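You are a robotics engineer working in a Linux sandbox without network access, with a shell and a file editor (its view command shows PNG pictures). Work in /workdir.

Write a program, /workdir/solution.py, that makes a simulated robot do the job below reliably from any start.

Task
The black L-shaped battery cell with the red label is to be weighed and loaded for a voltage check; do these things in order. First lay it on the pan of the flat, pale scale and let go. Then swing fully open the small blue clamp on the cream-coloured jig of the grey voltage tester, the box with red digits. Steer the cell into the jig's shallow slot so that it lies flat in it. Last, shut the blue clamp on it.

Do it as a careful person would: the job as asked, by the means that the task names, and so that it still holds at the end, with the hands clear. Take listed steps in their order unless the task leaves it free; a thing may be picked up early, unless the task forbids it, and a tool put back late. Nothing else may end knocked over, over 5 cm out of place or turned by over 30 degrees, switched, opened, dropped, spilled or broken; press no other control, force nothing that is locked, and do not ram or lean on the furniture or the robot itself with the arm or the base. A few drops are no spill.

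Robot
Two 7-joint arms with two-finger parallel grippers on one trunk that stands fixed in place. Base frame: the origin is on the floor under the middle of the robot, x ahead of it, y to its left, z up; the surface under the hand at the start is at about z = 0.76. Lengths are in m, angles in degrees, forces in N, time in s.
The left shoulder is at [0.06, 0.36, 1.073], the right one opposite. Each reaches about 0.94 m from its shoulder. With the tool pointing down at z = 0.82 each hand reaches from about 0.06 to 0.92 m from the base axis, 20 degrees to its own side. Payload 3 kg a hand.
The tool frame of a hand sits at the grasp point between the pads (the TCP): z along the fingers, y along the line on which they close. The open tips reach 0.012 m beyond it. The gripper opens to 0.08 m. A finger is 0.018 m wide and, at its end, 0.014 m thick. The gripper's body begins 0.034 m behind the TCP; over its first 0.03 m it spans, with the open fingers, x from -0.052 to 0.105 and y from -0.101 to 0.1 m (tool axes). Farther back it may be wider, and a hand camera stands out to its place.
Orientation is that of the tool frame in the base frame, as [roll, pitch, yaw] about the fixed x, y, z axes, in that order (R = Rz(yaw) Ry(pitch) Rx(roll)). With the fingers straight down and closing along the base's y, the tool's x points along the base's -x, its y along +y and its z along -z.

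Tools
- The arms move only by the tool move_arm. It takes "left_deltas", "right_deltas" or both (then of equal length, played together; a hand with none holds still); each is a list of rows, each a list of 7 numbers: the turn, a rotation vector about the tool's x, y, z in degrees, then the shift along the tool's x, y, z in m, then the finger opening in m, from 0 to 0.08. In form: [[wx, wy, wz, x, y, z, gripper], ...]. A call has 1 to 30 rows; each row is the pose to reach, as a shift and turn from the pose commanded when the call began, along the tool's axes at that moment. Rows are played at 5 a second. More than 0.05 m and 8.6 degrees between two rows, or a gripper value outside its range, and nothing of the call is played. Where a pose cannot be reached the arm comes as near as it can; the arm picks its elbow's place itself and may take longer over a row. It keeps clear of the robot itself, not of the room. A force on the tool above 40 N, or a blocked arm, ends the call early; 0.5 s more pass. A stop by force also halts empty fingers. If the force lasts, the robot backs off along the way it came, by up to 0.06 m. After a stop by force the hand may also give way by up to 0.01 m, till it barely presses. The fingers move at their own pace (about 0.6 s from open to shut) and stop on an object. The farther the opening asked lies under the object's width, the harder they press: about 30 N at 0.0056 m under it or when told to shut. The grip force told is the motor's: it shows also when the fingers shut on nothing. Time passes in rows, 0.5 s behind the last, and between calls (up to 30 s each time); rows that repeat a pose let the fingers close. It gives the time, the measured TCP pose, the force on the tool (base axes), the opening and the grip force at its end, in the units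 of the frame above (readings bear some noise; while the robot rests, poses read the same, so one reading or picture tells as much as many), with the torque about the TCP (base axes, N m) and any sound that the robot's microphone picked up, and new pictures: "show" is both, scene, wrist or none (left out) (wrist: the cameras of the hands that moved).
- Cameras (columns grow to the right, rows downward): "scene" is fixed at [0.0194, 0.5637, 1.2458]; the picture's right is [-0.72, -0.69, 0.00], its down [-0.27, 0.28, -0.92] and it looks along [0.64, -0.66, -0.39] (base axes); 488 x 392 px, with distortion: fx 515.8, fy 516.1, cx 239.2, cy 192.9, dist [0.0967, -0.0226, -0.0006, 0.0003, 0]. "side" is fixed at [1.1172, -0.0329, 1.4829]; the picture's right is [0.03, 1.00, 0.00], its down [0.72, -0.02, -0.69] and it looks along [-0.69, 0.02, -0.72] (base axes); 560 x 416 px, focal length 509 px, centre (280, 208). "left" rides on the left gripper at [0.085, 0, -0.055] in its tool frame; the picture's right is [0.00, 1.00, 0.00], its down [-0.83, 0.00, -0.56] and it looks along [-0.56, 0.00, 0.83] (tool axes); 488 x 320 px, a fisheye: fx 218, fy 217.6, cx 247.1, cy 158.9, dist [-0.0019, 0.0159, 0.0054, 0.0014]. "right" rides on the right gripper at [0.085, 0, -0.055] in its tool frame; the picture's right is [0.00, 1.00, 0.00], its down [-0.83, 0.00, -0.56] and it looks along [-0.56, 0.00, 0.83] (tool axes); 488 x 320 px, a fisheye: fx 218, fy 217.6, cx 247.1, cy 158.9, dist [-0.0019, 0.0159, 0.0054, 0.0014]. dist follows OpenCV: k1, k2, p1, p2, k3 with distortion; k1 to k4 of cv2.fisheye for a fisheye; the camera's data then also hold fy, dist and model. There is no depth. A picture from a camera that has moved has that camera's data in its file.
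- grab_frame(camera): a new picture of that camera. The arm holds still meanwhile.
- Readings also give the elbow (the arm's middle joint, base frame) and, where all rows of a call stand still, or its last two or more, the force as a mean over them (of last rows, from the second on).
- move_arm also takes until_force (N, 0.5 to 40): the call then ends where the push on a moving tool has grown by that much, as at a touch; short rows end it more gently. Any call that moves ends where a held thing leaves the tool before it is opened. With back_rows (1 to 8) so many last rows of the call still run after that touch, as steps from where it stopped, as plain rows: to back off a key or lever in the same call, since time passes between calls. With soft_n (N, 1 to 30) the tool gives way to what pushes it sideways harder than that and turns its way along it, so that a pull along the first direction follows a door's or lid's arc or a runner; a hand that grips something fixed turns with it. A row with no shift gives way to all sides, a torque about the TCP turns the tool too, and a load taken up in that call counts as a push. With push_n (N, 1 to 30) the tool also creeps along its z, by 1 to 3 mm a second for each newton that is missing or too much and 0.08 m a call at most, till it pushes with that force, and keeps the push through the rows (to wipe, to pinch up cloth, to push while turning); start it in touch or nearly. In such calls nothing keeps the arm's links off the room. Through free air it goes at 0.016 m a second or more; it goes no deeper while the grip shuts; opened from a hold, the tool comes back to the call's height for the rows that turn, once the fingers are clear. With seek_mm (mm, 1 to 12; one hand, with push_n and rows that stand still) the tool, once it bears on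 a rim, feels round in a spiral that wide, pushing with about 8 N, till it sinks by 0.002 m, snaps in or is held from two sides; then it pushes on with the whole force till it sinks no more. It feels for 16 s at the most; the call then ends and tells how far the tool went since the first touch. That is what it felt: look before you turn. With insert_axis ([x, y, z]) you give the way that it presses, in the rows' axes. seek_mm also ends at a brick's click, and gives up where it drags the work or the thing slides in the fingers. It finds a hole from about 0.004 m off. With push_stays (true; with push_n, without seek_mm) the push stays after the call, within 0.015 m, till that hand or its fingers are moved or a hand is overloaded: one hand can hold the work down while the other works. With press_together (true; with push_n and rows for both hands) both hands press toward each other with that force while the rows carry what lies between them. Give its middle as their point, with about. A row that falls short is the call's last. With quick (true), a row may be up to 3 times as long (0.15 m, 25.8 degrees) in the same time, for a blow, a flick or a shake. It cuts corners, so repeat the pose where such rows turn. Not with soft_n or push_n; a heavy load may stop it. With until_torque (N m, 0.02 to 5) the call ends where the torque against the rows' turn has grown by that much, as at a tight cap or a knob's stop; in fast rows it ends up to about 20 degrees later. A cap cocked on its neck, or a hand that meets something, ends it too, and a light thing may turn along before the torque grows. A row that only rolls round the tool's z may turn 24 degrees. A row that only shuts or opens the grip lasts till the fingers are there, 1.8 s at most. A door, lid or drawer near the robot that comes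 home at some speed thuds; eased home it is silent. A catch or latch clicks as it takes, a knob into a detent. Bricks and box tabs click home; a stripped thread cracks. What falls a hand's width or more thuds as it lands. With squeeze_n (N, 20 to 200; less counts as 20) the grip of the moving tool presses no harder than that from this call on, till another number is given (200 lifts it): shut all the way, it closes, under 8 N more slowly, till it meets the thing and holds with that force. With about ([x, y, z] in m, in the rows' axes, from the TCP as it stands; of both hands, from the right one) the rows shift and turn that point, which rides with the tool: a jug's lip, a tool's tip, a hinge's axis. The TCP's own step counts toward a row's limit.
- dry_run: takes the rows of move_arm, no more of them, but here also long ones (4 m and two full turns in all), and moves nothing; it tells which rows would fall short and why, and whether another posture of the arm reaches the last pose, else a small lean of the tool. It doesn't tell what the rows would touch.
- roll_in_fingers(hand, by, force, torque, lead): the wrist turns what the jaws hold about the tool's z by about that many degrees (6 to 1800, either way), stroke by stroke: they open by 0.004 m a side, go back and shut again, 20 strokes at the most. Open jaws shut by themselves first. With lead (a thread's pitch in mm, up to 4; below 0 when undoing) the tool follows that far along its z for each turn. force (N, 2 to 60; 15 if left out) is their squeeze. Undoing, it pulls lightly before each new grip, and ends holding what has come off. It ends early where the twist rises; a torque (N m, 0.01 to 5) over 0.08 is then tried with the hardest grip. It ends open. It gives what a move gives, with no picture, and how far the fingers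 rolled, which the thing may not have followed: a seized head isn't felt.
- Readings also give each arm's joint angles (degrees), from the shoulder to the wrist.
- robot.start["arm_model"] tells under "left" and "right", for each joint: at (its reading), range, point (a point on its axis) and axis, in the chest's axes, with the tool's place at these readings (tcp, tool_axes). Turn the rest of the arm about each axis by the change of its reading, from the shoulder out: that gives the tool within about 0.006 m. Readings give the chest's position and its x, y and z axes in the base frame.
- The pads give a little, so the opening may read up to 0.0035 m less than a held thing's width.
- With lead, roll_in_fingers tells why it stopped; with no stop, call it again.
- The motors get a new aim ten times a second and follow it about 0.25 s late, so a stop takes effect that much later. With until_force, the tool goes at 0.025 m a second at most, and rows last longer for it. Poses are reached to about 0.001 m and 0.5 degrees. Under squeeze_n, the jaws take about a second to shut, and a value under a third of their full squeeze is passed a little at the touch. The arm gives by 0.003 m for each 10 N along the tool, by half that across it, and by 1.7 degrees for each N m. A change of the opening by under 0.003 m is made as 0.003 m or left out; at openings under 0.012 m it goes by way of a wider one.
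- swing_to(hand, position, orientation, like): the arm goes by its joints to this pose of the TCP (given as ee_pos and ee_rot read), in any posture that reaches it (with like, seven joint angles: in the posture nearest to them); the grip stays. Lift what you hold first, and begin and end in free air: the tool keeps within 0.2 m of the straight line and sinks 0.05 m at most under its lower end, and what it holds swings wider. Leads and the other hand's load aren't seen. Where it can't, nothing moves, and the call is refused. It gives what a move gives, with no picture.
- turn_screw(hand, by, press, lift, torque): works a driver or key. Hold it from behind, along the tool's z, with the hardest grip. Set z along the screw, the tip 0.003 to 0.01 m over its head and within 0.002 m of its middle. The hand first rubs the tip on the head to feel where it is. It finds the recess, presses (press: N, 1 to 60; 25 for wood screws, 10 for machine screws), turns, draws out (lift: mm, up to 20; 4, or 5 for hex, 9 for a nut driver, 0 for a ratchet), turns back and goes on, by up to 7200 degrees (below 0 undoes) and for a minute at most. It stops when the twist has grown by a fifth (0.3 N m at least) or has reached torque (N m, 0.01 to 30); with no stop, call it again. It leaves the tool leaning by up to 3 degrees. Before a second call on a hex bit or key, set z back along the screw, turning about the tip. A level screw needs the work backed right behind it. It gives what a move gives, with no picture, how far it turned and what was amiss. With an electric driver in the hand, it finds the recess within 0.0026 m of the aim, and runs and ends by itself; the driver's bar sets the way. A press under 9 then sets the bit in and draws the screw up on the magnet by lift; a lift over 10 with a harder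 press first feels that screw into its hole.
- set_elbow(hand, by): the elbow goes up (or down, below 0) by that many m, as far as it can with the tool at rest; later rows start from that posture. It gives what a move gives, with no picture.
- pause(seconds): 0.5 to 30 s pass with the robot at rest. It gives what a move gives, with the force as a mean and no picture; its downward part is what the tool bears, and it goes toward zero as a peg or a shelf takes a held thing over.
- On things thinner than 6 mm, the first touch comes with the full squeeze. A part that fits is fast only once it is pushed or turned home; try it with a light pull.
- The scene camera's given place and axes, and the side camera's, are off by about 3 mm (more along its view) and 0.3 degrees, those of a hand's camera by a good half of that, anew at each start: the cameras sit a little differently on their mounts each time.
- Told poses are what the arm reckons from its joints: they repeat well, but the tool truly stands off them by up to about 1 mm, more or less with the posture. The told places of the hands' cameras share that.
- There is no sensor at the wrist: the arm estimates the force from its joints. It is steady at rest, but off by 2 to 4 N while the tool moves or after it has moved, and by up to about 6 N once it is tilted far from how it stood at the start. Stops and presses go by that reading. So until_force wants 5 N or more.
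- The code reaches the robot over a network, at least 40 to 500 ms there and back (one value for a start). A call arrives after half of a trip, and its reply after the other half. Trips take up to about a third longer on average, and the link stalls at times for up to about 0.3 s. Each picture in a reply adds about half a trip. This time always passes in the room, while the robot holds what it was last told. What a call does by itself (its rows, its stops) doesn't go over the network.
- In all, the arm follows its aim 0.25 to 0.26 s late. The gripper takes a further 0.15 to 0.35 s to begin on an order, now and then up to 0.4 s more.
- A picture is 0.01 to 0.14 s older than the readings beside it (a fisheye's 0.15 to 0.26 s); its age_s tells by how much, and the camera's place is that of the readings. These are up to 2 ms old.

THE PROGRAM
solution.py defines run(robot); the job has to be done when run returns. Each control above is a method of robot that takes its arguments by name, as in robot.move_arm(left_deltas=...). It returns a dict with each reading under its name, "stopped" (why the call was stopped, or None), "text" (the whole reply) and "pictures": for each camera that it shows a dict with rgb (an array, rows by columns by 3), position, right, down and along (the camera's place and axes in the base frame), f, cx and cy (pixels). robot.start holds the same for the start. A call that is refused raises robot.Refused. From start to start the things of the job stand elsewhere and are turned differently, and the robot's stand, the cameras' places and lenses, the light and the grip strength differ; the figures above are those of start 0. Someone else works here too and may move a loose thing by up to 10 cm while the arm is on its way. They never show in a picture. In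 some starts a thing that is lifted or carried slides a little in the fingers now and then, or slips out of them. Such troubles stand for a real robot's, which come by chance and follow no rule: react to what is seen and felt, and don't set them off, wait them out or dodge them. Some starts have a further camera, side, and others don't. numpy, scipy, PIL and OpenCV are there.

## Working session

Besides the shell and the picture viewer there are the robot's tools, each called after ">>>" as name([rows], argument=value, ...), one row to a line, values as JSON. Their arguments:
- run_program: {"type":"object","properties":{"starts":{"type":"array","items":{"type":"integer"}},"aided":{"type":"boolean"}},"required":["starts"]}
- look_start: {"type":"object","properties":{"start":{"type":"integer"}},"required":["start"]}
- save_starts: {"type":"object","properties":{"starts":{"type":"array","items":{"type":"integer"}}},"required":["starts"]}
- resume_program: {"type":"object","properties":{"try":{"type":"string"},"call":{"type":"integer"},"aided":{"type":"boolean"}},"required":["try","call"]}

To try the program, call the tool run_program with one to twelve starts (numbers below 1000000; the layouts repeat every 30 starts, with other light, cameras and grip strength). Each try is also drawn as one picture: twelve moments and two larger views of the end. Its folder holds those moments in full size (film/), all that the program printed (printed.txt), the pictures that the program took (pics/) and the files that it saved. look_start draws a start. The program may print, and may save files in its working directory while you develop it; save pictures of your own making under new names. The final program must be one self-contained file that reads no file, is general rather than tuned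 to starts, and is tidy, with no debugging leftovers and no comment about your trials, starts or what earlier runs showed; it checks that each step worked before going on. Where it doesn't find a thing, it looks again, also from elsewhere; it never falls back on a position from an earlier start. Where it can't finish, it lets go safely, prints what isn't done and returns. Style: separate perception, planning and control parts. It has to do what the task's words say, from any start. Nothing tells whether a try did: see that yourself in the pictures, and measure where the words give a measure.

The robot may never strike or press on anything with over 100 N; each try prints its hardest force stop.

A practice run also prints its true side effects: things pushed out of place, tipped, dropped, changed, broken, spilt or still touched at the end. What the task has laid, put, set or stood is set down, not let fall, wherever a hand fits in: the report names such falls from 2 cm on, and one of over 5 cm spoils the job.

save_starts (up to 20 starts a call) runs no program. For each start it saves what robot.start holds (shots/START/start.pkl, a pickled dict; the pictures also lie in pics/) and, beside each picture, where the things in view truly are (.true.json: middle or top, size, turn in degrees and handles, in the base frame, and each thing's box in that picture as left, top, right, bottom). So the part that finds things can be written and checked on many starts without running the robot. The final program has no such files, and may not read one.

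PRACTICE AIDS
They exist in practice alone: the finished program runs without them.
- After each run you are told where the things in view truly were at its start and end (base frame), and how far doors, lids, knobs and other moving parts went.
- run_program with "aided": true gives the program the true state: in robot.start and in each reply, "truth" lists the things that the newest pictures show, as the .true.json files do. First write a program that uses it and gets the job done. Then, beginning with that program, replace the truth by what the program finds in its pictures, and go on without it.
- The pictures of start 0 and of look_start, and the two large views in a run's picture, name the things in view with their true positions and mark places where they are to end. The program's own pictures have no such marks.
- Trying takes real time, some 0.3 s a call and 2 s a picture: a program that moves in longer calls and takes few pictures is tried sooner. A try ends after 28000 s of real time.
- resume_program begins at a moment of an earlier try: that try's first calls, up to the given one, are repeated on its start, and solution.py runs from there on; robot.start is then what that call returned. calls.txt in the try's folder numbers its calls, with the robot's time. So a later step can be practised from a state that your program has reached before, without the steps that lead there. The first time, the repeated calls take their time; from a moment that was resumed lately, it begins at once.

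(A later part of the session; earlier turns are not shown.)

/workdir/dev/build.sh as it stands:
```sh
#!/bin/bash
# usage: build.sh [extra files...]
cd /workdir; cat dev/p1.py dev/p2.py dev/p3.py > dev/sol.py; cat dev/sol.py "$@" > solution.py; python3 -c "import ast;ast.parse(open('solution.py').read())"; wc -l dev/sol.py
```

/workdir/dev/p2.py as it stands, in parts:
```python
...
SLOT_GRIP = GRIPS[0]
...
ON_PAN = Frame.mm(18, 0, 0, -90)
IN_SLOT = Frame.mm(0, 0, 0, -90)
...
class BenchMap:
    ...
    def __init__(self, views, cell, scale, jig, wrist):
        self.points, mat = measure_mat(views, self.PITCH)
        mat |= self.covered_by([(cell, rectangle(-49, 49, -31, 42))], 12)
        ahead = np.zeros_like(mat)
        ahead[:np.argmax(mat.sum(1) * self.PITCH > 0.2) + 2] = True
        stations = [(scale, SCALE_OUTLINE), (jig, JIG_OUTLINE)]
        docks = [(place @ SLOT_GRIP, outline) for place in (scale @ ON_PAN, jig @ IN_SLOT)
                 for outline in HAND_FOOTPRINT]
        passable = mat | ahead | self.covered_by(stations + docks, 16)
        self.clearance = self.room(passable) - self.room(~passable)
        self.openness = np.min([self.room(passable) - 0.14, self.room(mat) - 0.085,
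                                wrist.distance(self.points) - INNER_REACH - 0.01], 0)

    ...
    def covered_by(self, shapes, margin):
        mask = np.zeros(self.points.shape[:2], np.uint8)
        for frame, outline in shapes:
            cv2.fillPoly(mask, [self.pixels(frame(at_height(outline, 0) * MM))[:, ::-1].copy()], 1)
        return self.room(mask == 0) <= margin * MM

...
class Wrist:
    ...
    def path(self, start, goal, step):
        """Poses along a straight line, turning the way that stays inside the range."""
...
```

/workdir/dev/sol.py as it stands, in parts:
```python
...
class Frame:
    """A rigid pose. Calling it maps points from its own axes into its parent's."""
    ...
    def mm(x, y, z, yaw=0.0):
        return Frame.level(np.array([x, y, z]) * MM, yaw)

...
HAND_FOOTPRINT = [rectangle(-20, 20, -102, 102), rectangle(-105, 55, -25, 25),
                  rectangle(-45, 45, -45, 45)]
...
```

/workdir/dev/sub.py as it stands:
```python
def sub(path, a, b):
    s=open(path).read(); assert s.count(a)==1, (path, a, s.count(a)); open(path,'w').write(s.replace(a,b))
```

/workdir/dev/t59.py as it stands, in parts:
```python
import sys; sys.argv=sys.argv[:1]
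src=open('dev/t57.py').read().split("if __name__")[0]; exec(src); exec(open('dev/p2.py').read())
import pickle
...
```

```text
truly, at the start (base frame, m): red-flagged battery cell middle [0.426, -0.109, 0.762], turned -101.0 degrees; small steel-top scale pan top [0.668, 0.175, 0.778], turned -90.0 degrees; blue tester clamp middle [0.648, -0.211, 0.796], turned to -0.0 degrees (shut 0.0, open 62.0); tester jig top [0.6, -0.18, 0.778], turned -90.0 degrees; gauge zero key middle [0.569, 0.0, 0.921], slid to -0.0 (shut 0.0, open 0.002); orange gauge lifter middle [0.588, 0.025, 0.828], slid to -0.0 (shut 0.0, open 0.02); cell tabs middle [0.457, -0.147, 0.762], turned to -0.0 degrees (shut 0.0, open 20.0); small steel-top scale middle [0.65, 0.175, 0.769], turned -90.0 degrees; small steel-top scale tare button middle [0.564, 0.12, 0.779], slid to -0.0 (shut 0.0, open 0.002); thickness gauge middle [0.625, 0.0, 0.855], turned -90.0 degrees; battery cell middle [0.474, -0.573, 0.862], turned -89.0 degrees; tester power switch middle [0.687, -0.128, 0.801], turned to 22.0 degrees (shut -22.0, open 22.0); cell tabs middle [0.512, -0.603, 0.863], turned to 17.4 degrees (shut 0.0, open 20.0); battery cell middle [0.375, -0.575, 0.862], turned -88.0 degrees; cell tabs middle [0.413, -0.605, 0.863], turned to 17.4 degrees (shut 0.0, open 20.0); battery cell middle [0.616, -0.564, 0.767], turned -88.0 degrees
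truly, at the end (base frame, m): red-flagged battery cell middle [0.6, -0.18, 0.78], turned -90.0 degrees; small steel-top scale pan top [0.668, 0.175, 0.778], turned -90.0 degrees; blue tester clamp middle [0.648, -0.211, 0.796], turned to 0.8 degrees (shut 0.0, open 62.0); tester jig top [0.6, -0.18, 0.778], turned -90.0 degrees; cell tray middle [0.376, -0.637, 0.861], turned -89.0 degrees; cell tabs middle [0.314, -0.607, 0.863], turned to 17.4 degrees (shut 0.0, open 20.0); battery cell middle [0.375, -0.575, 0.862], turned -88.0 degrees; cell tabs middle [0.413, -0.605, 0.863], turned to 17.4 degrees (shut 0.0, open 20.0); cell tray middle [0.376, -0.637, 0.852], turned -89.0 degrees; battery cell middle [0.277, -0.577, 0.862], turned -88.0 degrees; cell tray middle [0.376, -0.637, 0.842], turned -89.0 degrees; battery cell middle [0.474, -0.573, 0.862], turned -89.0 degrees; cell tabs middle [0.318, -0.731, 0.863], turned to 12.7 degrees (shut 0.0, open 20.0); battery cell middle [0.28, -0.701, 0.862], turned -89.0 degrees; cell tray middle [0.376, -0.637, 0.833], turned -89.0 degrees; battery cell middle [0.477, -0.697, 0.862], turned -89.0 degrees
truly, parts that move: blue tester clamp turns from 0 (shut) to 62 (open) degrees: -0 at the start, -0 to 62 on the way, 0.8 at the end; gauge zero key slides from 0 (shut) to 2 (open) mm: -0 at the start, -0 to -0 on the way, -0 at the end; orange gauge lifter slides from 0 (shut) to 20 (open) mm: -0 at the start, -0 to -0 on the way, -0 at the end; cell tabs turns from 0 (shut) to 20 (open) degrees: -0 at the start, -0 to -0 on the way, -0 at the end; small steel-top scale tare button slides from 0 (shut) to 2 (open) mm: -0 at the start, -0 to -0 on the way, -0 at the end; tester power switch turns from -22 (shut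) to 22 (open) degrees: 22 at the start, 22 to 22 on the way, 22 at the end; cell tabs turns from 0 (shut) to 20 (open) degrees: 17.4 at the start, 17.4 to 17.4 on the way, 17.4 at the end; cell tabs turns from 0 (shut) to 20 (open) degrees: 17.4 at the start, 17.4 to 17.4 on the way, 17.4 at the end
Done: find the cell, the scale and the jig
Done: lay the cell on the scale
Done: open the clamp
Done: lay the cell in the slot
Done: shut the clamp on the cell

start 80: the program ran to its end; ended at 258 s after 129 calls; force stops 0; side effects: none; picture: runs/025_start80/film.png
truly, at the start (base frame, m): red-flagged battery cell middle [0.432, 0.176, 0.762], turned 52.0 degrees; small steel-top scale pan top [0.718, 0.275, 0.778], turned -90.0 degrees; blue tester clamp middle [0.698, -0.111, 0.796], turned to -0.0 degrees (shut 0.0, open 62.0); tester jig top [0.65, -0.08, 0.778], turned -90.0 degrees; gauge zero key middle [0.619, 0.1, 0.921], slid to -0.0 (shut 0.0, open 0.002); orange gauge lifter middle [0.638, 0.125, 0.828], slid to -0.0 (shut 0.0, open 0.02); small steel-top scale tare button middle [0.614, 0.22, 0.779], slid to -0.0 (shut 0.0, open 0.002); thickness gauge middle [0.675, 0.1, 0.855], turned -90.0 degrees; small steel-top scale middle [0.7, 0.275, 0.769], turned -90.0 degrees; tester power switch middle [0.737, -0.028, 0.801], turned to 22.0 degrees (shut -22.0, open 22.0); cell tabs middle [0.421, 0.223, 0.762], turned to -0.0 degrees (shut 0.0, open 20.0); battery cell middle [0.524, -0.473, 0.862], turned -89.0 degrees; battery cell middle [0.425, -0.475, 0.862], turned -88.0 degrees; cell tabs middle [0.463, -0.505, 0.863], turned to 17.4 degrees (shut 0.0, open 20.0); cell tabs middle [0.562, -0.503, 0.863], turned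 to 17.4 degrees (shut 0.0, open 20.0); battery cell middle [0.327, -0.477, 0.862], turned -88.0 degrees
truly, at the end (base frame, m): red-flagged battery cell middle [0.651, -0.08, 0.78], turned -90.0 degrees; small steel-top scale pan top [0.718, 0.275, 0.778], turned -90.0 degrees; blue tester clamp middle [0.698, -0.111, 0.796], turned to 0.8 degrees (shut 0.0, open 62.0); tester jig top [0.65, -0.08, 0.778], turned -90.0 degrees; cell tabs middle [0.368, -0.631, 0.863], turned to 12.7 degrees (shut 0.0, open 20.0); battery cell middle [0.33, -0.601, 0.862], turned -89.0 degrees; cell tabs middle [0.364, -0.507, 0.863], turned to 17.4 degrees (shut 0.0, open 20.0); cell tray middle [0.426, -0.537, 0.861], turned -89.0 degrees; cell tray middle [0.426, -0.537, 0.852], turned -89.0 degrees; battery cell middle [0.327, -0.477, 0.862], turned -88.0 degrees; cell tray middle [0.426, -0.537, 0.842], turned -89.0 degrees; battery cell middle [0.425, -0.475, 0.862], turned -88.0 degrees; cell tabs middle [0.463, -0.505, 0.863], turned to 17.4 degrees (shut 0.0, open 20.0); battery cell middle [0.527, -0.597, 0.862], turned -89.0 degrees; cell tray middle [0.426, -0.537, 0.833], turned -89.0 degrees; cell tray middle [0.426, -0.537, 0.823], turned -89.0 degrees
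truly, parts that move: blue tester clamp turns from 0 (shut) to 62 (open) degrees: -0 at the start, -0 to 62 on the way, 0.8 at the end; gauge zero key slides from 0 (shut) to 2 (open) mm: -0 at the start, -0 to -0 on the way, -0 at the end; orange gauge lifter slides from 0 (shut) to 20 (open) mm: -0 at the start, -0 to -0 on the way, -0 at the end; small steel-top scale tare button slides from 0 (shut) to 2 (open) mm: -0 at the start, -0 to -0 on the way, -0 at the end; tester power switch turns from -22 (shut) to 22 (open) degrees: 22 at the start, 22 to 22 on the way, 22 at the end; cell tabs turns from 0 (shut) to 20 (open) degrees: -0 at the start, -0 to -0 on the way, -0 at the end; cell tabs turns from 0 (shut) to 20 (open) degrees: 17.4 at the start, 17.4 to 17.4 on the way, 17.4 at the end; cell tabs turns from 0 (shut) to 20 (open) degrees: 17.4 at the start, 17.4 to 17.4 on the way, 17.4 at the end
Done: find the cell, the scale and the jig
Done: lay the cell on the scale
Done: open the clamp
Done: lay the cell in the slot
Done: shut the clamp on the cell

start 81: the program ran to its end; ended at 212 s after 112 calls; force stops 0; side effects: none; picture: runs/025_start81/film.png
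truly, at the start (base frame, m): red-flagged battery cell middle [0.402, 0.091, 0.762], turned -69.0 degrees; small steel-top scale pan top [0.718, 0.225, 0.778], turned -90.0 degrees; blue tester clamp middle [0.698, -0.161, 0.796], turned to -0.0 degrees (shut 0.0, open 62.0); tester jig top [0.65, -0.13, 0.778], turned -90.0 degrees; gauge zero key middle [0.619, 0.05, 0.921], slid to -0.0 (shut 0.0, open 0.002); orange gauge lifter middle [0.638, 0.075, 0.828], slid to -0.0 (shut 0.0, open 0.02); small steel-top scale tare button middle [0.614, 0.17, 0.779], slid to -0.0 (shut 0.0, open 0.002); battery cell middle [0.524, -0.523, 0.862], turned -89.0 degrees; cell tabs middle [0.448, 0.076, 0.762], turned to -0.0 degrees (shut 0.0, open 20.0); cell tabs middle [0.562, -0.553, 0.863], turned to 17.4 degrees (shut 0.0, open 20.0); thickness gauge middle [0.675, 0.05, 0.855], turned -90.0 degrees; battery cell middle [0.425, -0.525, 0.862], turned -88.0 degrees; cell tabs middle [0.463, -0.555, 0.863], turned to 17.4 degrees (shut 0.0, open 20.0); small steel-top scale middle [0.7, 0.225, 0.769], turned -90.0 degrees; cell tray middle [0.426, -0.587, 0.861], turned -89.0 degrees; cell tray middle [0.426, -0.587, 0.852], turned -89.0 degrees
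truly, at the end (base frame, m): red-flagged battery cell middle [0.65, -0.13, 0.78], turned -89.0 degrees; small steel-top scale pan top [0.718, 0.225, 0.778], turned -90.0 degrees; blue tester clamp middle [0.698, -0.161, 0.796], turned to 0.8 degrees (shut 0.0, open 62.0); tester jig top [0.65, -0.13, 0.778], turned -90.0 degrees; battery cell middle [0.33, -0.651, 0.862], turned -89.0 degrees; cell tabs middle [0.364, -0.557, 0.863], turned to 17.4 degrees (shut 0.0, open 20.0); cell tabs middle [0.368, -0.681, 0.863], turned to 12.7 degrees (shut 0.0, open 20.0); cell tray middle [0.426, -0.587, 0.861], turned -89.0 degrees; battery cell middle [0.327, -0.527, 0.862], turned -88.0 degrees; cell tray middle [0.426, -0.587, 0.852], turned -89.0 degrees; battery cell middle [0.425, -0.525, 0.862], turned -88.0 degrees; cell tabs middle [0.463, -0.555, 0.863], turned to 17.4 degrees (shut 0.0, open 20.0); cell tray middle [0.426, -0.587, 0.842], turned -89.0 degrees; cell tray middle [0.426, -0.587, 0.833], turned -89.0 degrees; cell tray middle [0.426, -0.587, 0.823], turned -89.0 degrees; battery cell middle [0.527, -0.647, 0.862], turned -89.0 degrees
truly, parts that move: blue tester clamp turns from 0 (shut) to 62 (open) degrees: -0 at the start, -0 to 62 on the way, 0.8 at the end; gauge zero key slides from 0 (shut) to 2 (open) mm: -0 at the start, -0 to -0 on the way, -0 at the end; orange gauge lifter slides from 0 (shut) to 20 (open) mm: -0 at the start, -0 to -0 on the way, -0 at the end; small steel-top scale tare button slides from 0 (shut) to 2 (open) mm: -0 at the start, -0 to -0 on the way, -0 at the end; cell tabs turns from 0 (shut) to 20 (open) degrees: -0 at the start, -0 to -0 on the way, -0 at the end; cell tabs turns from 0 (shut) to 20 (open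) degrees: 17.4 at the start, 17.4 to 17.4 on the way, 17.4 at the end; cell tabs turns from 0 (shut) to 20 (open) degrees: 17.4 at the start, 17.4 to 17.4 on the way, 17.4 at the end; cell tabs turns from 0 (shut) to 20 (open) degrees: 17.4 at the start, 17.4 to 17.4 on the way, 17.4 at the end
Done: find the cell, the scale and the jig
Done: lay the cell on the scale
Done: open the clamp
Done: lay the cell in the slot
Done: shut the clamp on the cell

start 82: the program ran to its end; ended at 405 s after 209 calls; force stops 0; side effects: none; picture: runs/025_start82/film.png
truly, at the start (base frame, m): red-flagged battery cell middle [0.381, 0.052, 0.762], turned -56.0 degrees; small steel-top scale pan top [0.718, 0.175, 0.778], turned -90.0 degrees; blue tester clamp middle [0.698, -0.211, 0.796], turned to -0.0 degrees (shut 0.0, open 62.0); tester jig top [0.65, -0.18, 0.778], turned -90.0 degrees; gauge zero key middle [0.619, 0.0, 0.921], slid to -0.0 (shut 0.0, open 0.002); orange gauge lifter middle [0.638, 0.025, 0.828], slid to -0.0 (shut 0.0, open 0.02); small steel-top scale tare button middle [0.614, 0.12, 0.779], slid to -0.0 (shut 0.0, open 0.002); cell tabs middle [0.429, 0.047, 0.762], turned to -0.0 degrees (shut 0.0, open 20.0); thickness gauge middle [0.675, 0.0, 0.855], turned -90.0 degrees; small steel-top scale middle [0.7, 0.175, 0.769], turned -90.0 degrees; battery cell middle [0.425, -0.575, 0.862], turned -88.0 degrees; battery cell middle [0.524, -0.573, 0.862], turned -89.0 degrees; cell tabs middle [0.463, -0.605, 0.863], turned to 17.4 degrees (shut 0.0, open 20.0); battery cell middle [0.326, -0.578, 0.862], turned -89.0 degrees; cell tabs middle [0.562, -0.603, 0.863], turned to 17.4 degrees (shut 0.0, open 20.0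); cell tabs middle [0.364, -0.607, 0.863], turned to 17.4 degrees (shut 0.0, open 20.0)
truly, at the end (base frame, m): red-flagged battery cell middle [0.65, -0.18, 0.78], turned -90.0 degrees; small steel-top scale pan top [0.718, 0.175, 0.778], turned -90.0 degrees; blue tester clamp middle [0.698, -0.211, 0.796], turned to 0.8 degrees (shut 0.0, open 62.0); tester jig top [0.65, -0.18, 0.778], turned -90.0 degrees; cell tabs middle [0.364, -0.607, 0.863], turned to 17.4 degrees (shut 0.0, open 20.0); battery cell middle [0.326, -0.578, 0.862], turned -89.0 degrees; battery cell middle [0.425, -0.575, 0.862], turned -88.0 degrees; cell tray middle [0.426, -0.637, 0.861], turned -89.0 degrees; battery cell middle [0.329, -0.701, 0.862], turned -89.0 degrees; cell tray middle [0.426, -0.637, 0.852], turned -89.0 degrees; cell tabs middle [0.463, -0.605, 0.863], turned to 17.4 degrees (shut 0.0, open 20.0); cell tabs middle [0.367, -0.731, 0.863], turned to 12.7 degrees (shut 0.0, open 20.0); cell tray middle [0.426, -0.637, 0.842], turned -89.0 degrees; cell tray middle [0.426, -0.637, 0.833], turned -89.0 degrees; cell tray middle [0.426, -0.637, 0.823], turned -89.0 degrees; battery cell middle [0.524, -0.573, 0.862], turned -89.0 degrees
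truly, parts that move: blue tester clamp turns from 0 (shut) to 62 (open) degrees: -0 at the start, -0 to 62 on the way, 0.8 at the end; gauge zero key slides from 0 (shut) to 2 (open) mm: -0 at the start, -0 to -0 on the way, -0 at the end; orange gauge lifter slides from 0 (shut) to 20 (open) mm: -0 at the start, -0 to -0 on the way, -0 at the end; small steel-top scale tare button slides from 0 (shut) to 2 (open) mm: -0 at the start, -0 to -0 on the way, -0 at the end; cell tabs turns from 0 (shut) to 20 (open) degrees: -0 at the start, -0 to -0 on the way, -0 at the end; cell tabs turns from 0 (shut) to 20 (open) degrees: 17.4 at the start, 17.4 to 17.4 on the way, 17.4 at the end; cell tabs turns from 0 (shut) to 20 (open) degrees: 17.4 at the start, 17.4 to 17.4 on the way, 17.4 at the end; cell tabs turns from 0 (shut) to 20 (open) degrees: 17.4 at the start, 17.4 to 17.4 on the way, 17.4 at the end
Done: find the cell, the scale and the jig
Done: lay the cell on the scale
Done: open the clamp
Done: lay the cell in the slot
Done: shut the clamp on the cell

start 83: the program ran to its end; ended at 252 s after 124 calls; force stops 0; side effects: none; picture: runs/025_start83/film.png
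truly, at the start (base frame, m): red-flagged battery cell middle [0.338, -0.175, 0.762], turned -171.0 degrees; small steel-top scale pan top [0.668, 0.175, 0.778], turned -90.0 degrees; blue tester clamp middle [0.648, -0.211, 0.796], turned to -0.0 degrees (shut 0.0, open 62.0); tester jig top [0.6, -0.18, 0.778], turned -90.0 degrees; gauge zero key middle [0.569, 0.0, 0.921], slid to -0.0 (shut 0.0, open 0.002); orange gauge lifter middle [0.588, 0.025, 0.828], slid to -0.0 (shut 0.0, open 0.02); small steel-top scale tare button middle [0.564, 0.12, 0.779], slid to -0.0 (shut 0.0, open 0.002); thickness gauge middle [0.625, 0.0, 0.855], turned -90.0 degrees; battery cell middle [0.474, -0.573, 0.862], turned -89.0 degrees; cell tabs middle [0.512, -0.603, 0.863], turned to 17.4 degrees (shut 0.0, open 20.0); battery cell middle [0.375, -0.575, 0.862], turned -88.0 degrees; cell tabs middle [0.413, -0.605, 0.863], turned to 17.4 degrees (shut 0.0, open 20.0); small steel-top scale middle [0.65, 0.175, 0.769], turned -90.0 degrees; cell tray middle [0.376, -0.637, 0.861], turned -89.0 degrees; cell tabs middle [0.314, -0.607, 0.863], turned to 17.4 degrees (shut 0.0, open 20.0); cell tray middle [0.376, -0.637, 0.852], turned -89.0 degrees
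truly, at the end (base frame, m): red-flagged battery cell middle [0.6, -0.179, 0.78], turned -90.0 degrees; small steel-top scale pan top [0.668, 0.175, 0.778], turned -90.0 degrees; blue tester clamp middle [0.648, -0.211, 0.796], turned to 0.8 degrees (shut 0.0, open 62.0); tester jig top [0.6, -0.18, 0.778], turned -90.0 degrees; cell tray middle [0.376, -0.637, 0.861], turned -89.0 degrees; cell tabs middle [0.314, -0.607, 0.863], turned to 17.4 degrees (shut 0.0, open 20.0); battery cell middle [0.375, -0.575, 0.862], turned -88.0 degrees; cell tabs middle [0.413, -0.605, 0.863], turned to 17.4 degrees (shut 0.0, open 20.0); cell tray middle [0.376, -0.637, 0.852], turned -89.0 degrees; battery cell middle [0.277, -0.577, 0.862], turned -88.0 degrees; cell tray middle [0.376, -0.637, 0.842], turned -89.0 degrees; battery cell middle [0.474, -0.573, 0.862], turned -89.0 degrees; cell tabs middle [0.318, -0.731, 0.863], turned to 12.7 degrees (shut 0.0, open 20.0); battery cell middle [0.28, -0.701, 0.862], turned -89.0 degrees; cell tray middle [0.376, -0.637, 0.833], turned -89.0 degrees; battery cell middle [0.477, -0.697, 0.862], turned -89.0 degrees
truly, parts that move: blue tester clamp turns from 0 (shut) to 62 (open) degrees: -0 at the start, -0 to 62 on the way, 0.8 at the end; gauge zero key slides from 0 (shut) to 2 (open) mm: -0 at the start, -0 to -0 on the way, -0 at the end; orange gauge lifter slides from 0 (shut) to 20 (open) mm: -0 at the start, -0 to -0 on the way, -0 at the end; small steel-top scale tare button slides from 0 (shut) to 2 (open) mm: -0 at the start, -0 to -0 on the way, -0 at the end; cell tabs turns from 0 (shut) to 20 (open) degrees: 17.4 at the start, 17.4 to 17.4 on the way, 17.4 at the end; cell tabs turns from 0 (shut) to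 20 (open) degrees: 17.4 at the start, 17.4 to 17.4 on the way, 17.4 at the end; cell tabs turns from 0 (shut) to 20 (open) degrees: 17.4 at the start, 17.4 to 17.4 on the way, 17.4 at the end; cell tabs turns from 0 (shut) to 20 (open) degrees: -0 at the start, -1.2 to 0.6 on the way, -0.1 at the end
Done: find the cell, the scale and the jig
Done: lay the cell on the scale
Done: open the clamp
Done: lay the cell in the slot
Done: shut the clamp on the cell

start 84: the program ran to its end; ended at 239 s after 114 calls; force stops 0; side effects: none; picture: runs/025_start84/film.png
truly, at the start (base frame, m): red-flagged battery cell middle [0.484, 0.151, 0.762], turned -139.0 degrees; small steel-top scale pan top [0.718, 0.175, 0.778], turned -90.0 degrees; blue tester clamp middle [0.698, -0.211, 0.796], turned to -0.0 degrees (shut 0.0, open 62.0); tester jig top [0.65, -0.18, 0.778], turned -90.0 degrees; gauge zero key middle [0.619, 0.0, 0.921], slid to -0.0 (shut 0.0, open 0.002); orange gauge lifter middle [0.638, 0.025, 0.828], slid to -0.0 (shut 0.0, open 0.02); small steel-top scale tare button middle [0.614, 0.12, 0.779], slid to -0.0 (shut 0.0, open 0.002); battery cell middle [0.524, -0.573, 0.862], turned -89.0 degrees; battery cell middle [0.425, -0.575, 0.862], turned -88.0 degrees; small steel-top scale middle [0.7, 0.175, 0.769], turned -90.0 degrees; cell tabs middle [0.463, -0.605, 0.863], turned to 17.4 degrees (shut 0.0, open 20.0); thickness gauge middle [0.675, 0.0, 0.855], turned -90.0 degrees; cell tabs middle [0.562, -0.603, 0.863], turned to 17.4 degrees (shut 0.0, open 20.0); cell tabs middle [0.486, 0.103, 0.762], turned to -0.0 degrees (shut 0.0, open 20.0); battery cell middle [0.326, -0.578, 0.862], turned -89.0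 degrees; cell tabs middle [0.364, -0.607, 0.863], turned to 17.4 degrees (shut 0.0, open 20.0)
truly, at the end (base frame, m): red-flagged battery cell middle [0.65, -0.18, 0.78], turned -90.0 degrees; small steel-top scale pan top [0.718, 0.175, 0.778], turned -90.0 degrees; blue tester clamp middle [0.698, -0.211, 0.796], turned to 0.8 degrees (shut 0.0, open 62.0); tester jig top [0.65, -0.18, 0.778], turned -90.0 degrees; cell tabs middle [0.364, -0.607, 0.863], turned to 17.4 degrees (shut 0.0, open 20.0); battery cell middle [0.326, -0.578, 0.862], turned -89.0 degrees; battery cell middle [0.425, -0.575, 0.862], turned -88.0 degrees; cell tray middle [0.426, -0.637, 0.861], turned -89.0 degrees; battery cell middle [0.329, -0.701, 0.862], turned -89.0 degrees; cell tray middle [0.426, -0.637, 0.852], turned -89.0 degrees; cell tabs middle [0.463, -0.605, 0.863], turned to 17.4 degrees (shut 0.0, open 20.0); cell tabs middle [0.367, -0.731, 0.863], turned to 12.7 degrees (shut 0.0, open 20.0); cell tray middle [0.426, -0.637, 0.842], turned -89.0 degrees; cell tray middle [0.426, -0.637, 0.833], turned -89.0 degrees; cell tray middle [0.426, -0.637, 0.823], turned -89.0 degrees; battery cell middle [0.524, -0.573, 0.862], turned -89.0 degrees
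truly, parts that move: blue tester clamp turns from 0 (shut) to 62 (open) degrees: -0 at the start, -0 to 62 on the way, 0.8 at the end; gauge zero key slides from 0 (shut) to 2 (open) mm: -0 at the start, -0 to -0 on the way, -0 at the end; orange gauge lifter slides from 0 (shut) to 20 (open) mm: -0 at the start, -0 to -0 on the way, -0 at the end; small steel-top scale tare button slides from 0 (shut) to 2 (open) mm: -0 at the start, -0 to -0 on the way, -0 at the end; cell tabs turns from 0 (shut) to 20 (open) degrees: 17.4 at the start, 17.4 to 17.4 on the way, 17.4 at the end; cell tabs turns from 0 (shut) to 20 (open) degrees: 17.4 at the start, 17.4 to 17.4 on the way, 17.4 at the end; cell tabs turns from 0 (shut) to 20 (open) degrees: -0 at the start, -0 to -0 on the way, -0 at the end; cell tabs turns from 0 (shut) to 20 (open) degrees: 17.4 at the start, 17.4 to 17.4 on the way, 17.4 at the end
Done: find the cell, the scale and the jig
Done: lay the cell on the scale
Done: open the clamp
Done: lay the cell in the slot
Done: shut the clamp on the cell
```

```bash
cd /workdir; python3 dev/summ.py runs/025_* | sed 's/ swing//g'
```

```text
025_start73 SURVEY g0 pick+ low0.27 pan+ cl1.0 cl62.0 g0 pick+ line3 low0.42 slot+ cl61.0 <['heard: click']> cl0.0
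025_start74 SURVEY g0 pick+ SLIP giveback refind g0 pick+ SLIP giveback refind g0 pick+ low0.95 pan+ cl1.0 cl62.0 g0 pick+ line2 low1.23 slot+ cl61.0 <['heard: click']> cl-1.0
025_start75 SURVEY g0 pick- g0 pick+ low0.56 pan+ cl1.0 cl61.0 g0 pick+ line2 low0.71 slot+ cl61.0 <['heard: click']> cl0.0
025_start76 SURVEY g0 pick+ SLIP giveback refind g0 pick+ SLIP giveback refind g0 pick+ low0.59 pan+ cl1.0 cl62.0 g0 pick- g1 pick+ aside SLIP giveback refind g0 pick+ line4 low0.90 slot+ cl62.0 <['heard: click']> cl1.0
025_start77 SURVEY g1 pick+ aside low0.32 g0 NO:track_lying_cell pick- refind g0 pick+ low0.22 pan+ cl0.0 cl61.0 g0 pick+ line3 low0.70 slot+ cl62.0 <['heard: click']> cl-1.0
025_start78 SURVEY g0 pick+ low0.70 pan+ cl2.0 cl62.0 g0 pick+ line2 low0.71 slot+ cl62.0 <['heard: click']> cl-1.0
025_start79 SURVEY g0 pick+ low0.82 pan+ cl2.0 cl61.0 g0 pick+ line2 low0.86 slot+ cl62.0 <['heard: click']> cl1.0
025_start80 SURVEY g0 pick- g3 pick+ aside low-0.4 g0 pick+ low0.63 pan+ cl1.0 cl61.0 g0 pick+ line2 low0.28 slot+ cl61.0 cl-1.0
025_start81 SURVEY g0 pick+ low0.45 pan+ cl0.0 cl61.0 g0 pick+ line3 low0.82 slot+ cl62.0 <['heard: click']> cl0.0
025_start82 SURVEY g0 SLIP giveback pick- refind g0 pick+ SLIP giveback refind g0 pick+ low0.47 pan+ cl-1.0 cl61.0 g0 pick+ SLIP giveback refind gR1 <[' row 1 (row 1: the arm is stretched; short by 0.021 m and 0.0 degree> <[' row 1 (row 1: the arm is stretched; short by 0.017 m and 0.0 degree> <[' row 1 (row 1: the arm is stretched; short by 0.018 m and 0.0 degree> pick+ aside SLIP giveback refind gR1 pick+ aside low-1.8 g0 pick+ line7 low0.78 slot+ cl61.0 <['heard: click']> cl0.0
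025_start83 SURVEY g0 pick- g0 pick+ low0.70 pan+ cl0.0 cl62.0 g0 pick+ line6 low0.37 slot+ cl62.0 <['heard: click']> cl1.0
025_start84 SURVEY g0 pick- g0 pick+ low0.76 pan+ cl0.0 cl62.0 g0 pick+ line2 low0.76 slot+ cl61.0 <['heard: click']> cl-1.0
```

```bash
cd /workdir && grep -v "measure_mount" runs/025_start82/log.txt | cut -c1-250 | sed -n '/> try_loading/,$p' | grep -v "^< track held\|^< find cell\|^> " | sed -n 20,105p | sed 's/ op 0/ o/; s/{.until_force.: 6}/UF/; s/(left hand)//; s/(right hand)//' | cut -c1-200
```

```text
< give_back -> False (0.0s)
< try_loading -> False (1.6s)
   #103 t202.9 l n5 g0.08  [563.1 184.4 999.9] [-179.9   -0.1   90.2] F [-0.5  1.7 -2.5] o.0795 0.1 q [ -2   2  22 127  -1  51 -70]  
   #104 look left v21 [563.2 184.4 999.7 y-89.8 t0.1]
< find_cell [699.9 175.5 776.7 y0.0 t0.0] [649.6 -180.2 778.2 y-0.1 t0.0] -> [651.5 177.0 777.9 y-86.0 t0.0] (0.3s)
< find_cell_again -> None (0.4s)
< choose_grip [651.5 177.0 777.9 y-86.0 t0.0] -> R1
   #105 t208.0 l n14 g0.08  [ 359.3  619.3 1099.8] [-179.9    0.1 -179.9] F [-1.1  0.2 -1.6] o.0795 0.1 q [-36 -28  -4 142  -2  66 -39]  
   #106 t209.1 l n2 g0.08  [ 360.1  619.7 1099.7] [-179.9    0.1  180. ] F [-1.  -0.2 -0.8] o.0795 0.0 q [-36 -28  -4 142  -2  66 -39]  
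   #107 t214.9 r n23 g0.046  [ 637.7  184.8 1000.2] [-180.    0.  -86.] F [-0.4 -1.3  2.2] o.0459 0.2 q [ 35  66  32  27 -29  90 -45]  
   #108 t216.1 r n3 g0.046  [ 636.3  183.9 1009.9] [-180.    0.  -86.] F [-0.6 -0.2  1.4] o.0459 0.0 q [ 36  67  31  24 -29  92 -46]  [' row 1 (row 1: the arm is stretched; short by 0.021 m and 0.0 de
   #109 t217.3 r n3 g0.046  [ 635.5  182.8 1017.6] [-180.     0.1  -86. ] F [-0.9 -0.3  0.9] o.0459 0.1 q [ 35  65  31  26 -28  92 -46]  [' row 1 (row 1: the arm is stretched; short by 0.017 m and 0.0
   #110 t218.3 r n3 g0.046  [ 634.4  182.5 1021.3] [-180.     0.1  -86. ] F [-1.5 -0.9  0.6] o.0459 0.1 q [ 35  65  31  26 -28  92 -46]  [' row 1 (row 1: the arm is stretched; short by 0.018 m and 0.0
   #111 t220.4 r n5 g0.046  [638.7 185.4 869.3] [179.9   0.  -86. ] F [-0.9 -1.   0.8] o.0459 0.2 q [ 31  67  27  47 -26  71 -42]  
   #112 look right v22 [638.8 185.3 869.7 y94.0 t0.0]
< track_lying_cell [651.5 177.0 777.9 y-86.0 t0.0] -> [652.7 175.3 778.0 y-86.2 t0.0] (0.4s)
   #113 t223.1 r n3 g0.046  [640.1 183.7 816.3] [180.    0.  -86.5] F [0.6 0.  0.9] o.0459 0.0 q [ 32  71  26  46 -27  67 -42]  
   #114 look right v23 [639.9 183.9 816.4 y93.5 t0.0]
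< track_lying_cell [652.7 175.3 778.0 y-86.2 t0.0] -> [652.7 175.5 778.3 y-86.1 t0.0] (0.4s)
   #115 t225.8 r n2 g0.046  [639.1 184.6 814.3] [180.   0. -86.] F [ 0.1 -0.4  1.1] o.0459 0.0 q [ 32  72  26  45 -27  67 -43]  
   #116 t230.1 r n19 g0.046 UF [639.8 184.  790.4] [180.   0. -86.] F [-0.8 -0.1  0.8] o.0459 0.0 q [ 32  75  25  43 -27  66 -43] row 18 : F changed by as much as 
   #117 t231.2 r n2 g0.046  [639.9 184.2 790.4] [180.   0. -86.] F [-0.5  0.3  0.3] o.0459 0.0 q [ 32  75  25  43 -27  66 -43]  
   #118 t233.6 r n5 g0.0 {'squeeze_n': 25} [639.9 184.2 790.4] [180.   0. -86.] F [-0.3  0.1  0.2] o.0352 23.1 q [ 32  75  25  43 -27  66 -43]  
   #119 t234.7 r n2 g0.0  [639.6 183.5 803.8] [180.   0. -86.] F [-1.7 -0.4 -0.8] o.0352 23.0 q [ 32  73  25  45 -26  67 -43]  
   #120 look right v24 [639.4 183.8 803.7 y94.0 t0.0]
< track_held_cell [-9.6 -12.1 -12.1 y179.9 t0.0] -> [652.6 174.6 791.6 y-86.7 t1.7] (0.8s)
< pick -> True (2.1s)
   #121 t238.4 r n5 g0.0  [511.4 183.5 804.8] [179.8  -0.2 -86.2] F [-0.1  0.3  0.7] o.0085 0.0 q [ 29  52  27  86 -28  49 -28] row 4 : the held thing left the  
   #122 t240.1 r n5 g0.0  [511.6 183.2 804.8] [179.8  -0.2 -86.2] F [-0.2  0.2  0.4] o.0 27.1 q [ 29  52  27  86 -28  49 -28]  
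   #123 t242.4 r n5 g0.046  [511.6 183.2 804.8] [179.8  -0.2 -86.2] F [-0.2  0.3  0.6] o.0466 0.1 q [ 29  52  27  86 -28  49 -28]  
   #124 t243.9 r n4 g0.046  [510.9 183.8 875.3] [179.8  -0.2 -86.2] F [-0.2 -0.6 -1.9] o.0466 0.1 q [ 27  45  30  87 -25  55 -30]  
< give_back -> False (0.0s)
< put_aside -> False (0.0s)
   #125 t245.7 r n5 g0.08  [511.5 184.1 999.8] [179.9  -0.1 -86.2] F [ 1.  -0.4 -0.2] o.0799 0.0 q [ 26  36  33  83 -20  67 -33]  
   #126 look right v25 [511.5 184.0 999.4 y93.8 t0.1]
< find_cell [699.9 175.5 776.7 y0.0 t0.0] [649.6 -180.2 778.2 y-0.1 t0.0] -> [600.6 176.0 777.7 y-83.5 t0.0] (0.3s)
< find_cell_again -> None (0.4s)
< choose_grip [600.6 176.0 777.7 y-83.5 t0.0] -> R1
   #127 t248.4 r n3 g0.046  [587.1 183.  999.9] [-180.     0.1  -83.2] F [-0.3 -0.5  0.8] o.0533 0.1 q [ 28  47  30  63 -22  75 -41]  
   #128 t249.7 r n3 g0.046  [ 586.2  183.8 1060. ] [-180.     0.1  -83.2] F [0.2 0.7 0.9] o.0462 0.1 q [ 30  46  30  56 -21  83 -43]  
   #129 t251.5 r SWING [ 46.  40.   0.  56.   0.  83. -53.] [ 586.4  183.9 1060.1] q [ 46  43   1  56  -1  81 -51] 
   #130 t253.4 r n6 g0.046  [587.  183.7 869.6] [179.7   0.2 -83.7] F [ 0.6  0.  -0.4] o.0462 0.1 q [ 44  51   2  70  -2  59 -50]  
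   #131 look right v26 [586.8 183.8 869.7 y96.3 t0.4]
< track_lying_cell [600.6 176.0 777.7 y-83.5 t0.0] -> [600.7 176.3 777.8 y-83.3 t0.0] (0.4s)
   #132 t256.2 r n3 g0.046  [587.1 184.8 815.9] [-179.9   -0.2  -83.1] F [ 0.6 -0.9  1.2] o.0462 0.0 q [ 45  57   2  69  -2  55 -50]  
   #133 look right v27 [587.1 184.7 815.9 y96.9 t0.2]
< track_lying_cell [600.7 176.3 777.8 y-83.3 t0.0] -> [600.9 176.5 777.6 y-83.3 t0.0] (0.4s)
   #134 t258.8 r n2 g0.046  [587.1 184.6 813.7] [-179.9   -0.2  -83.1] F [ 0.5 -0.6  1.4] o.0462 0.1 q [ 45  57   2  69  -2  54 -50]  
   #135 t262.6 r n18 g0.046 UF [587.6 184.4 790.4] [179.9   0.2 -83.7] F [-0.9 -1.3  2.1] o.0462 0.0 q [ 44  59   2  68  -2  53 -50] row 15 : F changed by as much as 
   #136 t263.7 r n2 g0.046  [587.7 184.3 790.5] [179.9   0.2 -83.6] F [-0.9 -1.1  2. ] o.0462 0.0 q [ 44  59   2  68  -2  53 -50]  
   #137 t266.1 r n5 g0.0 {'squeeze_n': 25} [587.8 184.2 790.6] [179.9   0.2 -83.6] F [-0.6 -1.1  1.6] o.0352 23.7 q [ 44  59   2  68  -2  53 -50]  
   #138 t267.2 r n2 g0.0  [587.9 184.3 804.5] [179.9   0.3 -83.7] F [-0.4  0.5  1.3] o.0352 22.9 q [ 44  58   2  68  -2  54 -50]  
   #139 look right v28 [587.8 184.2 804.2 y96.3 t0.2]
< track_held_cell [-9.2 -12.1 -12.9 y-179.7 t0.2] -> [600.7 179.0 790.1 y-83.7 t1.9] (0.6s)
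< pick -> True (1.9s)
   #140 t270.3 r n4 g0.0  [496.8 183.3 807.1] [-179.9    0.   -83.8] F [ 1.1 -0.8  0.2] o.0352 22.9 q [ 48  46   3  91  -3  44 -43]  
   #141 t271.6 r n3 g0.0  [497.  182.2 807.2] [-179.8    0.   -76.8] F [ 0.7  0.3 -0.6] o.0352 23.6 q [ 47  46   5  91  -5  44 -49]  
   #142 look right v29 [497.0 182.2 807.2 y103.2 t0.2]
< track_held_cell [-6.6 -12.2 -14.1 y180.0 t1.7] -> [511.4 176.2 794.1 y-76.8 t2.0] (0.6s)
   #143 t277.9 r n23 g0.0 UF [495.9 183.3 773.1] [-179.9   -0.3  -76.9] F [-0.6  0.6  1.2] o.0352 23.3 q [ 48  50   4  89  -6  41 -49] row 20 : F changed by as much as 
< lower [510.0 178.0 760.0 y-76.8 t0.0] -> -1.8166612267053184 (0.0s)
   #144 t280.0 r n5 g0.046  [495.9 183.4 773.2] [-179.9   -0.3  -76.9] F [-0.6  0.7  1.4] o.0459 0.1 q [ 48  50   4  89  -6  41 -49]  
   #145 t281.7 r n4 g0.046  [495.9 182.8 843.5] [-179.9   -0.3  -76.9] F [0.4 0.3 0. ] o.0459 0.0 q [ 47  42   5  91  -5  47 -49]  
< put_aside -> True (0.6s)
< choose_grip [510.0 178.0 760.0 y-76.8 t0.0] -> 0
   #146 t283.4 r n5 g0.08  [496.4 182.2 999.6] [179.9   0.1 -76.9] F [-0.8 -0.8 -0.8] o.0799 0.0 q [ 45  30   8  87  -4  63 -50]  
   #147 t288.5 r n22 g0.08  [ 363.7 -620.5 1102.5] [-179.8    0.  -180. ] F [ 1.3 -1.1  0. ] o.0799 0.1 q [ -4 -33 -32 141 -18  68 -25]  
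   #148 t289.6 r n2 g0.08  [ 360.8 -619.5 1100.5] [-179.8    0.  -179.9] F [ 1.3 -0.4  1.1] o.0799 0.0 q [ -5 -33 -32 142 -18  68 -25]  
   #149 t291.7 r SWING [-41. -28.   0. 142.   0.  68. -43.] [ 360.8 -619.7 1100.5] q [-43 -28   2 142   1  65 -42] 
   #150 t295.1 l n13 g0.046  [496.1 184.8 999.7] [-179.9    0.1  103.2] F [-2.9  2.7 -1.2] o.0455 0.1 q [  0  -8  21 139   4  49 -58]  
   #151 t296.5 l n3 g0.046  [ 495.7  185.3 1060.4] [-179.9    0.1  103.3] F [-0.4  0.7  0.6] o.0455 0.1 q [  1 -13  20 134   6  58 -59]  
   #152 t298.0 l SWING [ 22. -13.   0. 134.   0.  58. -55.] [ 495.7  185.1 1060.2] q [ 22 -13   0 134   0  58 -55] 
   #153 t300.1 l n7 g0.046  [495.7 184.9 852.1] [-179.9    0.1  103.3] F [-1.8  1.3  1.2] o.0455 0.2 q [ 21  11   1 143   0  26 -55]  
   #154 look left v30 [495.8 184.8 852.3 y-76.7 t0.1]
< track_lying_cell [510.0 178.0 760.0 y-76.8 t0.0] -> [509.3 177.8 759.7 y-76.9 t0.0] (0.4s)
   #155 t302.9 l n3 g0.046  [495.3 183.9 797.6] [179.8  -0.2 102.8] F [-1.3  1.5  1.7] o.0455 0.0 q [ 21  19   0 142  -1  18 -54]  
   #156 look left v31 [495.2 184.0 797.6 y-77.2 t0.3]
< track_lying_cell [509.3 177.8 759.7 y-76.9 t0.0] -> [509.3 177.3 759.3 y-76.9 t0.0] (0.4s)
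   #157 t305.5 l n2 g0.046  [494.7 184.1 795.4] [-179.7    0.   103.3] F [-1.   0.5  2.5] o.0455 0.0 q [ 21  20   1 142  -1  18 -54]  
   #158 t309.8 l n19 g0.046 UF [494.8 183.4 771.8] [180.   -0.1 103.3] F [-1.4  1.4  0.3] o.0455 0.1 q [ 21  24   1 141  -1  15 -54] row 18 : F changed by as much as  
   #159 t310.9 l n2 g0.046  [494.8 183.2 771.8] [180.   -0.1 103.3] F [-1.3  1.2  0.5] o.0455 0.1 q [ 21  24   1 141  -1  15 -54]  
   #160 t313.2 l n5 g0.0 {'squeeze_n': 25} [495.1 183.5 772. ] [179.9   0.2 103.2] F [-2.5  0.9 -0.2] o.0352 23.7 q [ 21  24   1 141  -1  15 -54]  
   #161 t314.7 l n4 g0.0  [495.1 183.2 803.8] [179.9   0.2 103.2] F [-0.2  1.6  2.3] o.0352 23.6 q [ 21  18   1 143  -1  19 -54]  
   #162 look left v32 [495.2 183.2 803.7 y-76.8 t0.2]
< track_held_cell [9.3 12.4 -12.8 y-0.1 t0.2] -> [509.5 176.4 791.2 y-76.8 t0.3] (0.5s)
< pick -> True (1.5s)
```

```bash
cd /workdir && python3 - <<'EOF'
import sys; sys.path.insert(0,'dev')
from sub import sub
sub('dev/p2.py','''        docks = [(place @ SLOT_GRIP, outline) for place in (scale @ ON_PAN, jig @ IN_SLOT)
                 for outline in HAND_FOOTPRINT]
        passable = mat | ahead | self.covered_by(stations + docks, 16)
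''','''        lanes = [(station @ Frame.mm(-short, 0, 0) @ place @ SLOT_GRIP, outline)
                 for station, place in ((scale, ON_PAN), (jig, IN_SLOT))
                 for short in range(0, 160, 40) for outline in HAND_FOOTPRINT]
        passable = mat | ahead | self.covered_by(stations + lanes, 16)
''')
EOF
python3 dev/t59.py
```

```text
left 0 dist 0.559 twist -26 146.0 hand 12 fing 49.2
left 1 dist 0.559 twist 154 146.0 hand 13 fing 49.2
left 2 dist 0.602 twist 67 146.0 hand -20 fing 44.3
left 3 dist 0.602 twist -113 146.0 hand -20 fing 44.3
right 0 dist 0.765 twist -177 146.0 hand 12 fing 49.2
right 1 dist 0.765 twist 3 146.0 hand 13 fing 49.2
right 2 dist 0.762 twist -83 146.0 hand -20 fing 44.3
right 3 dist 0.762 twist 97 146.0 hand -20 fing 44.3
```

View /workdir/dev/rect.png

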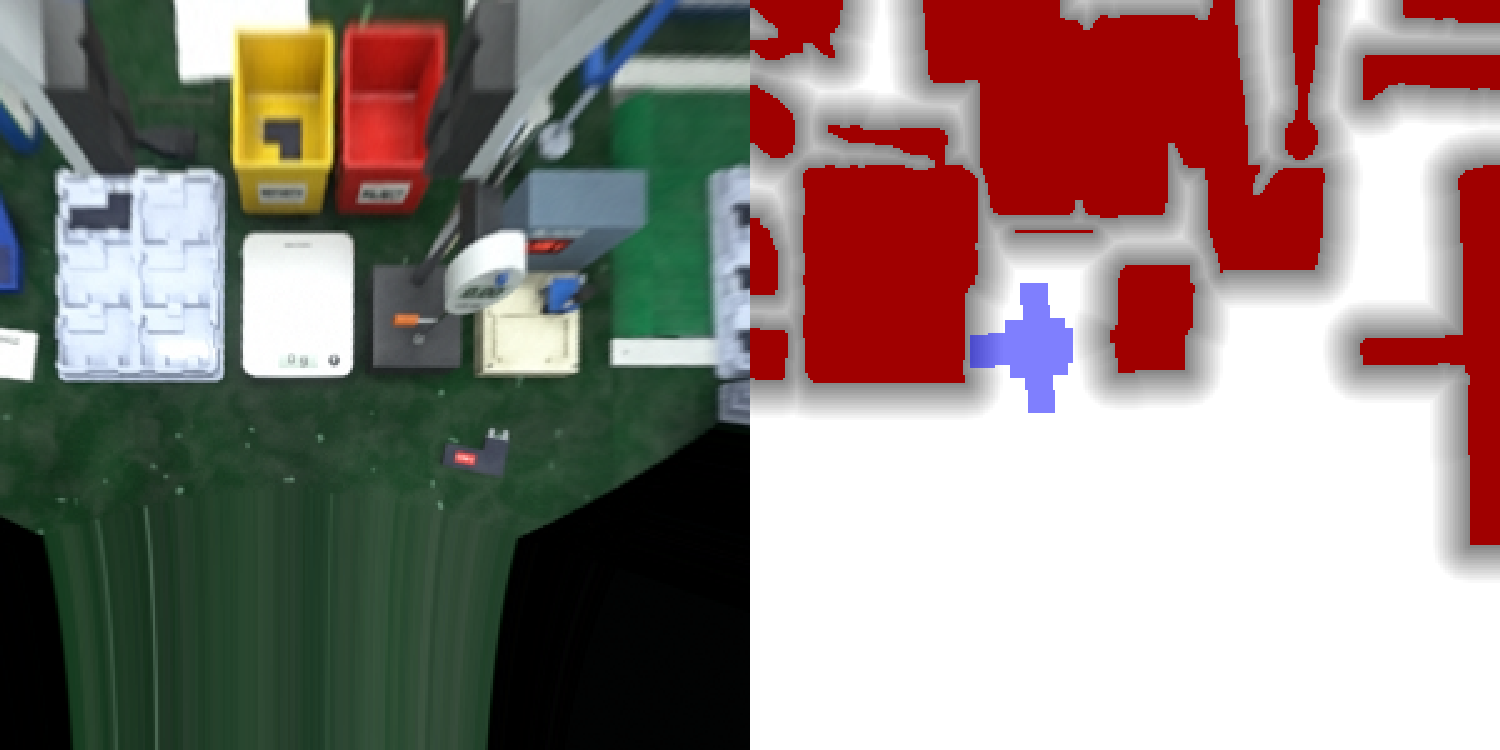

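```bash
cd /workdir && dev/build.sh dev/dbg.py
```

```text
1193 dev/sol.py
```

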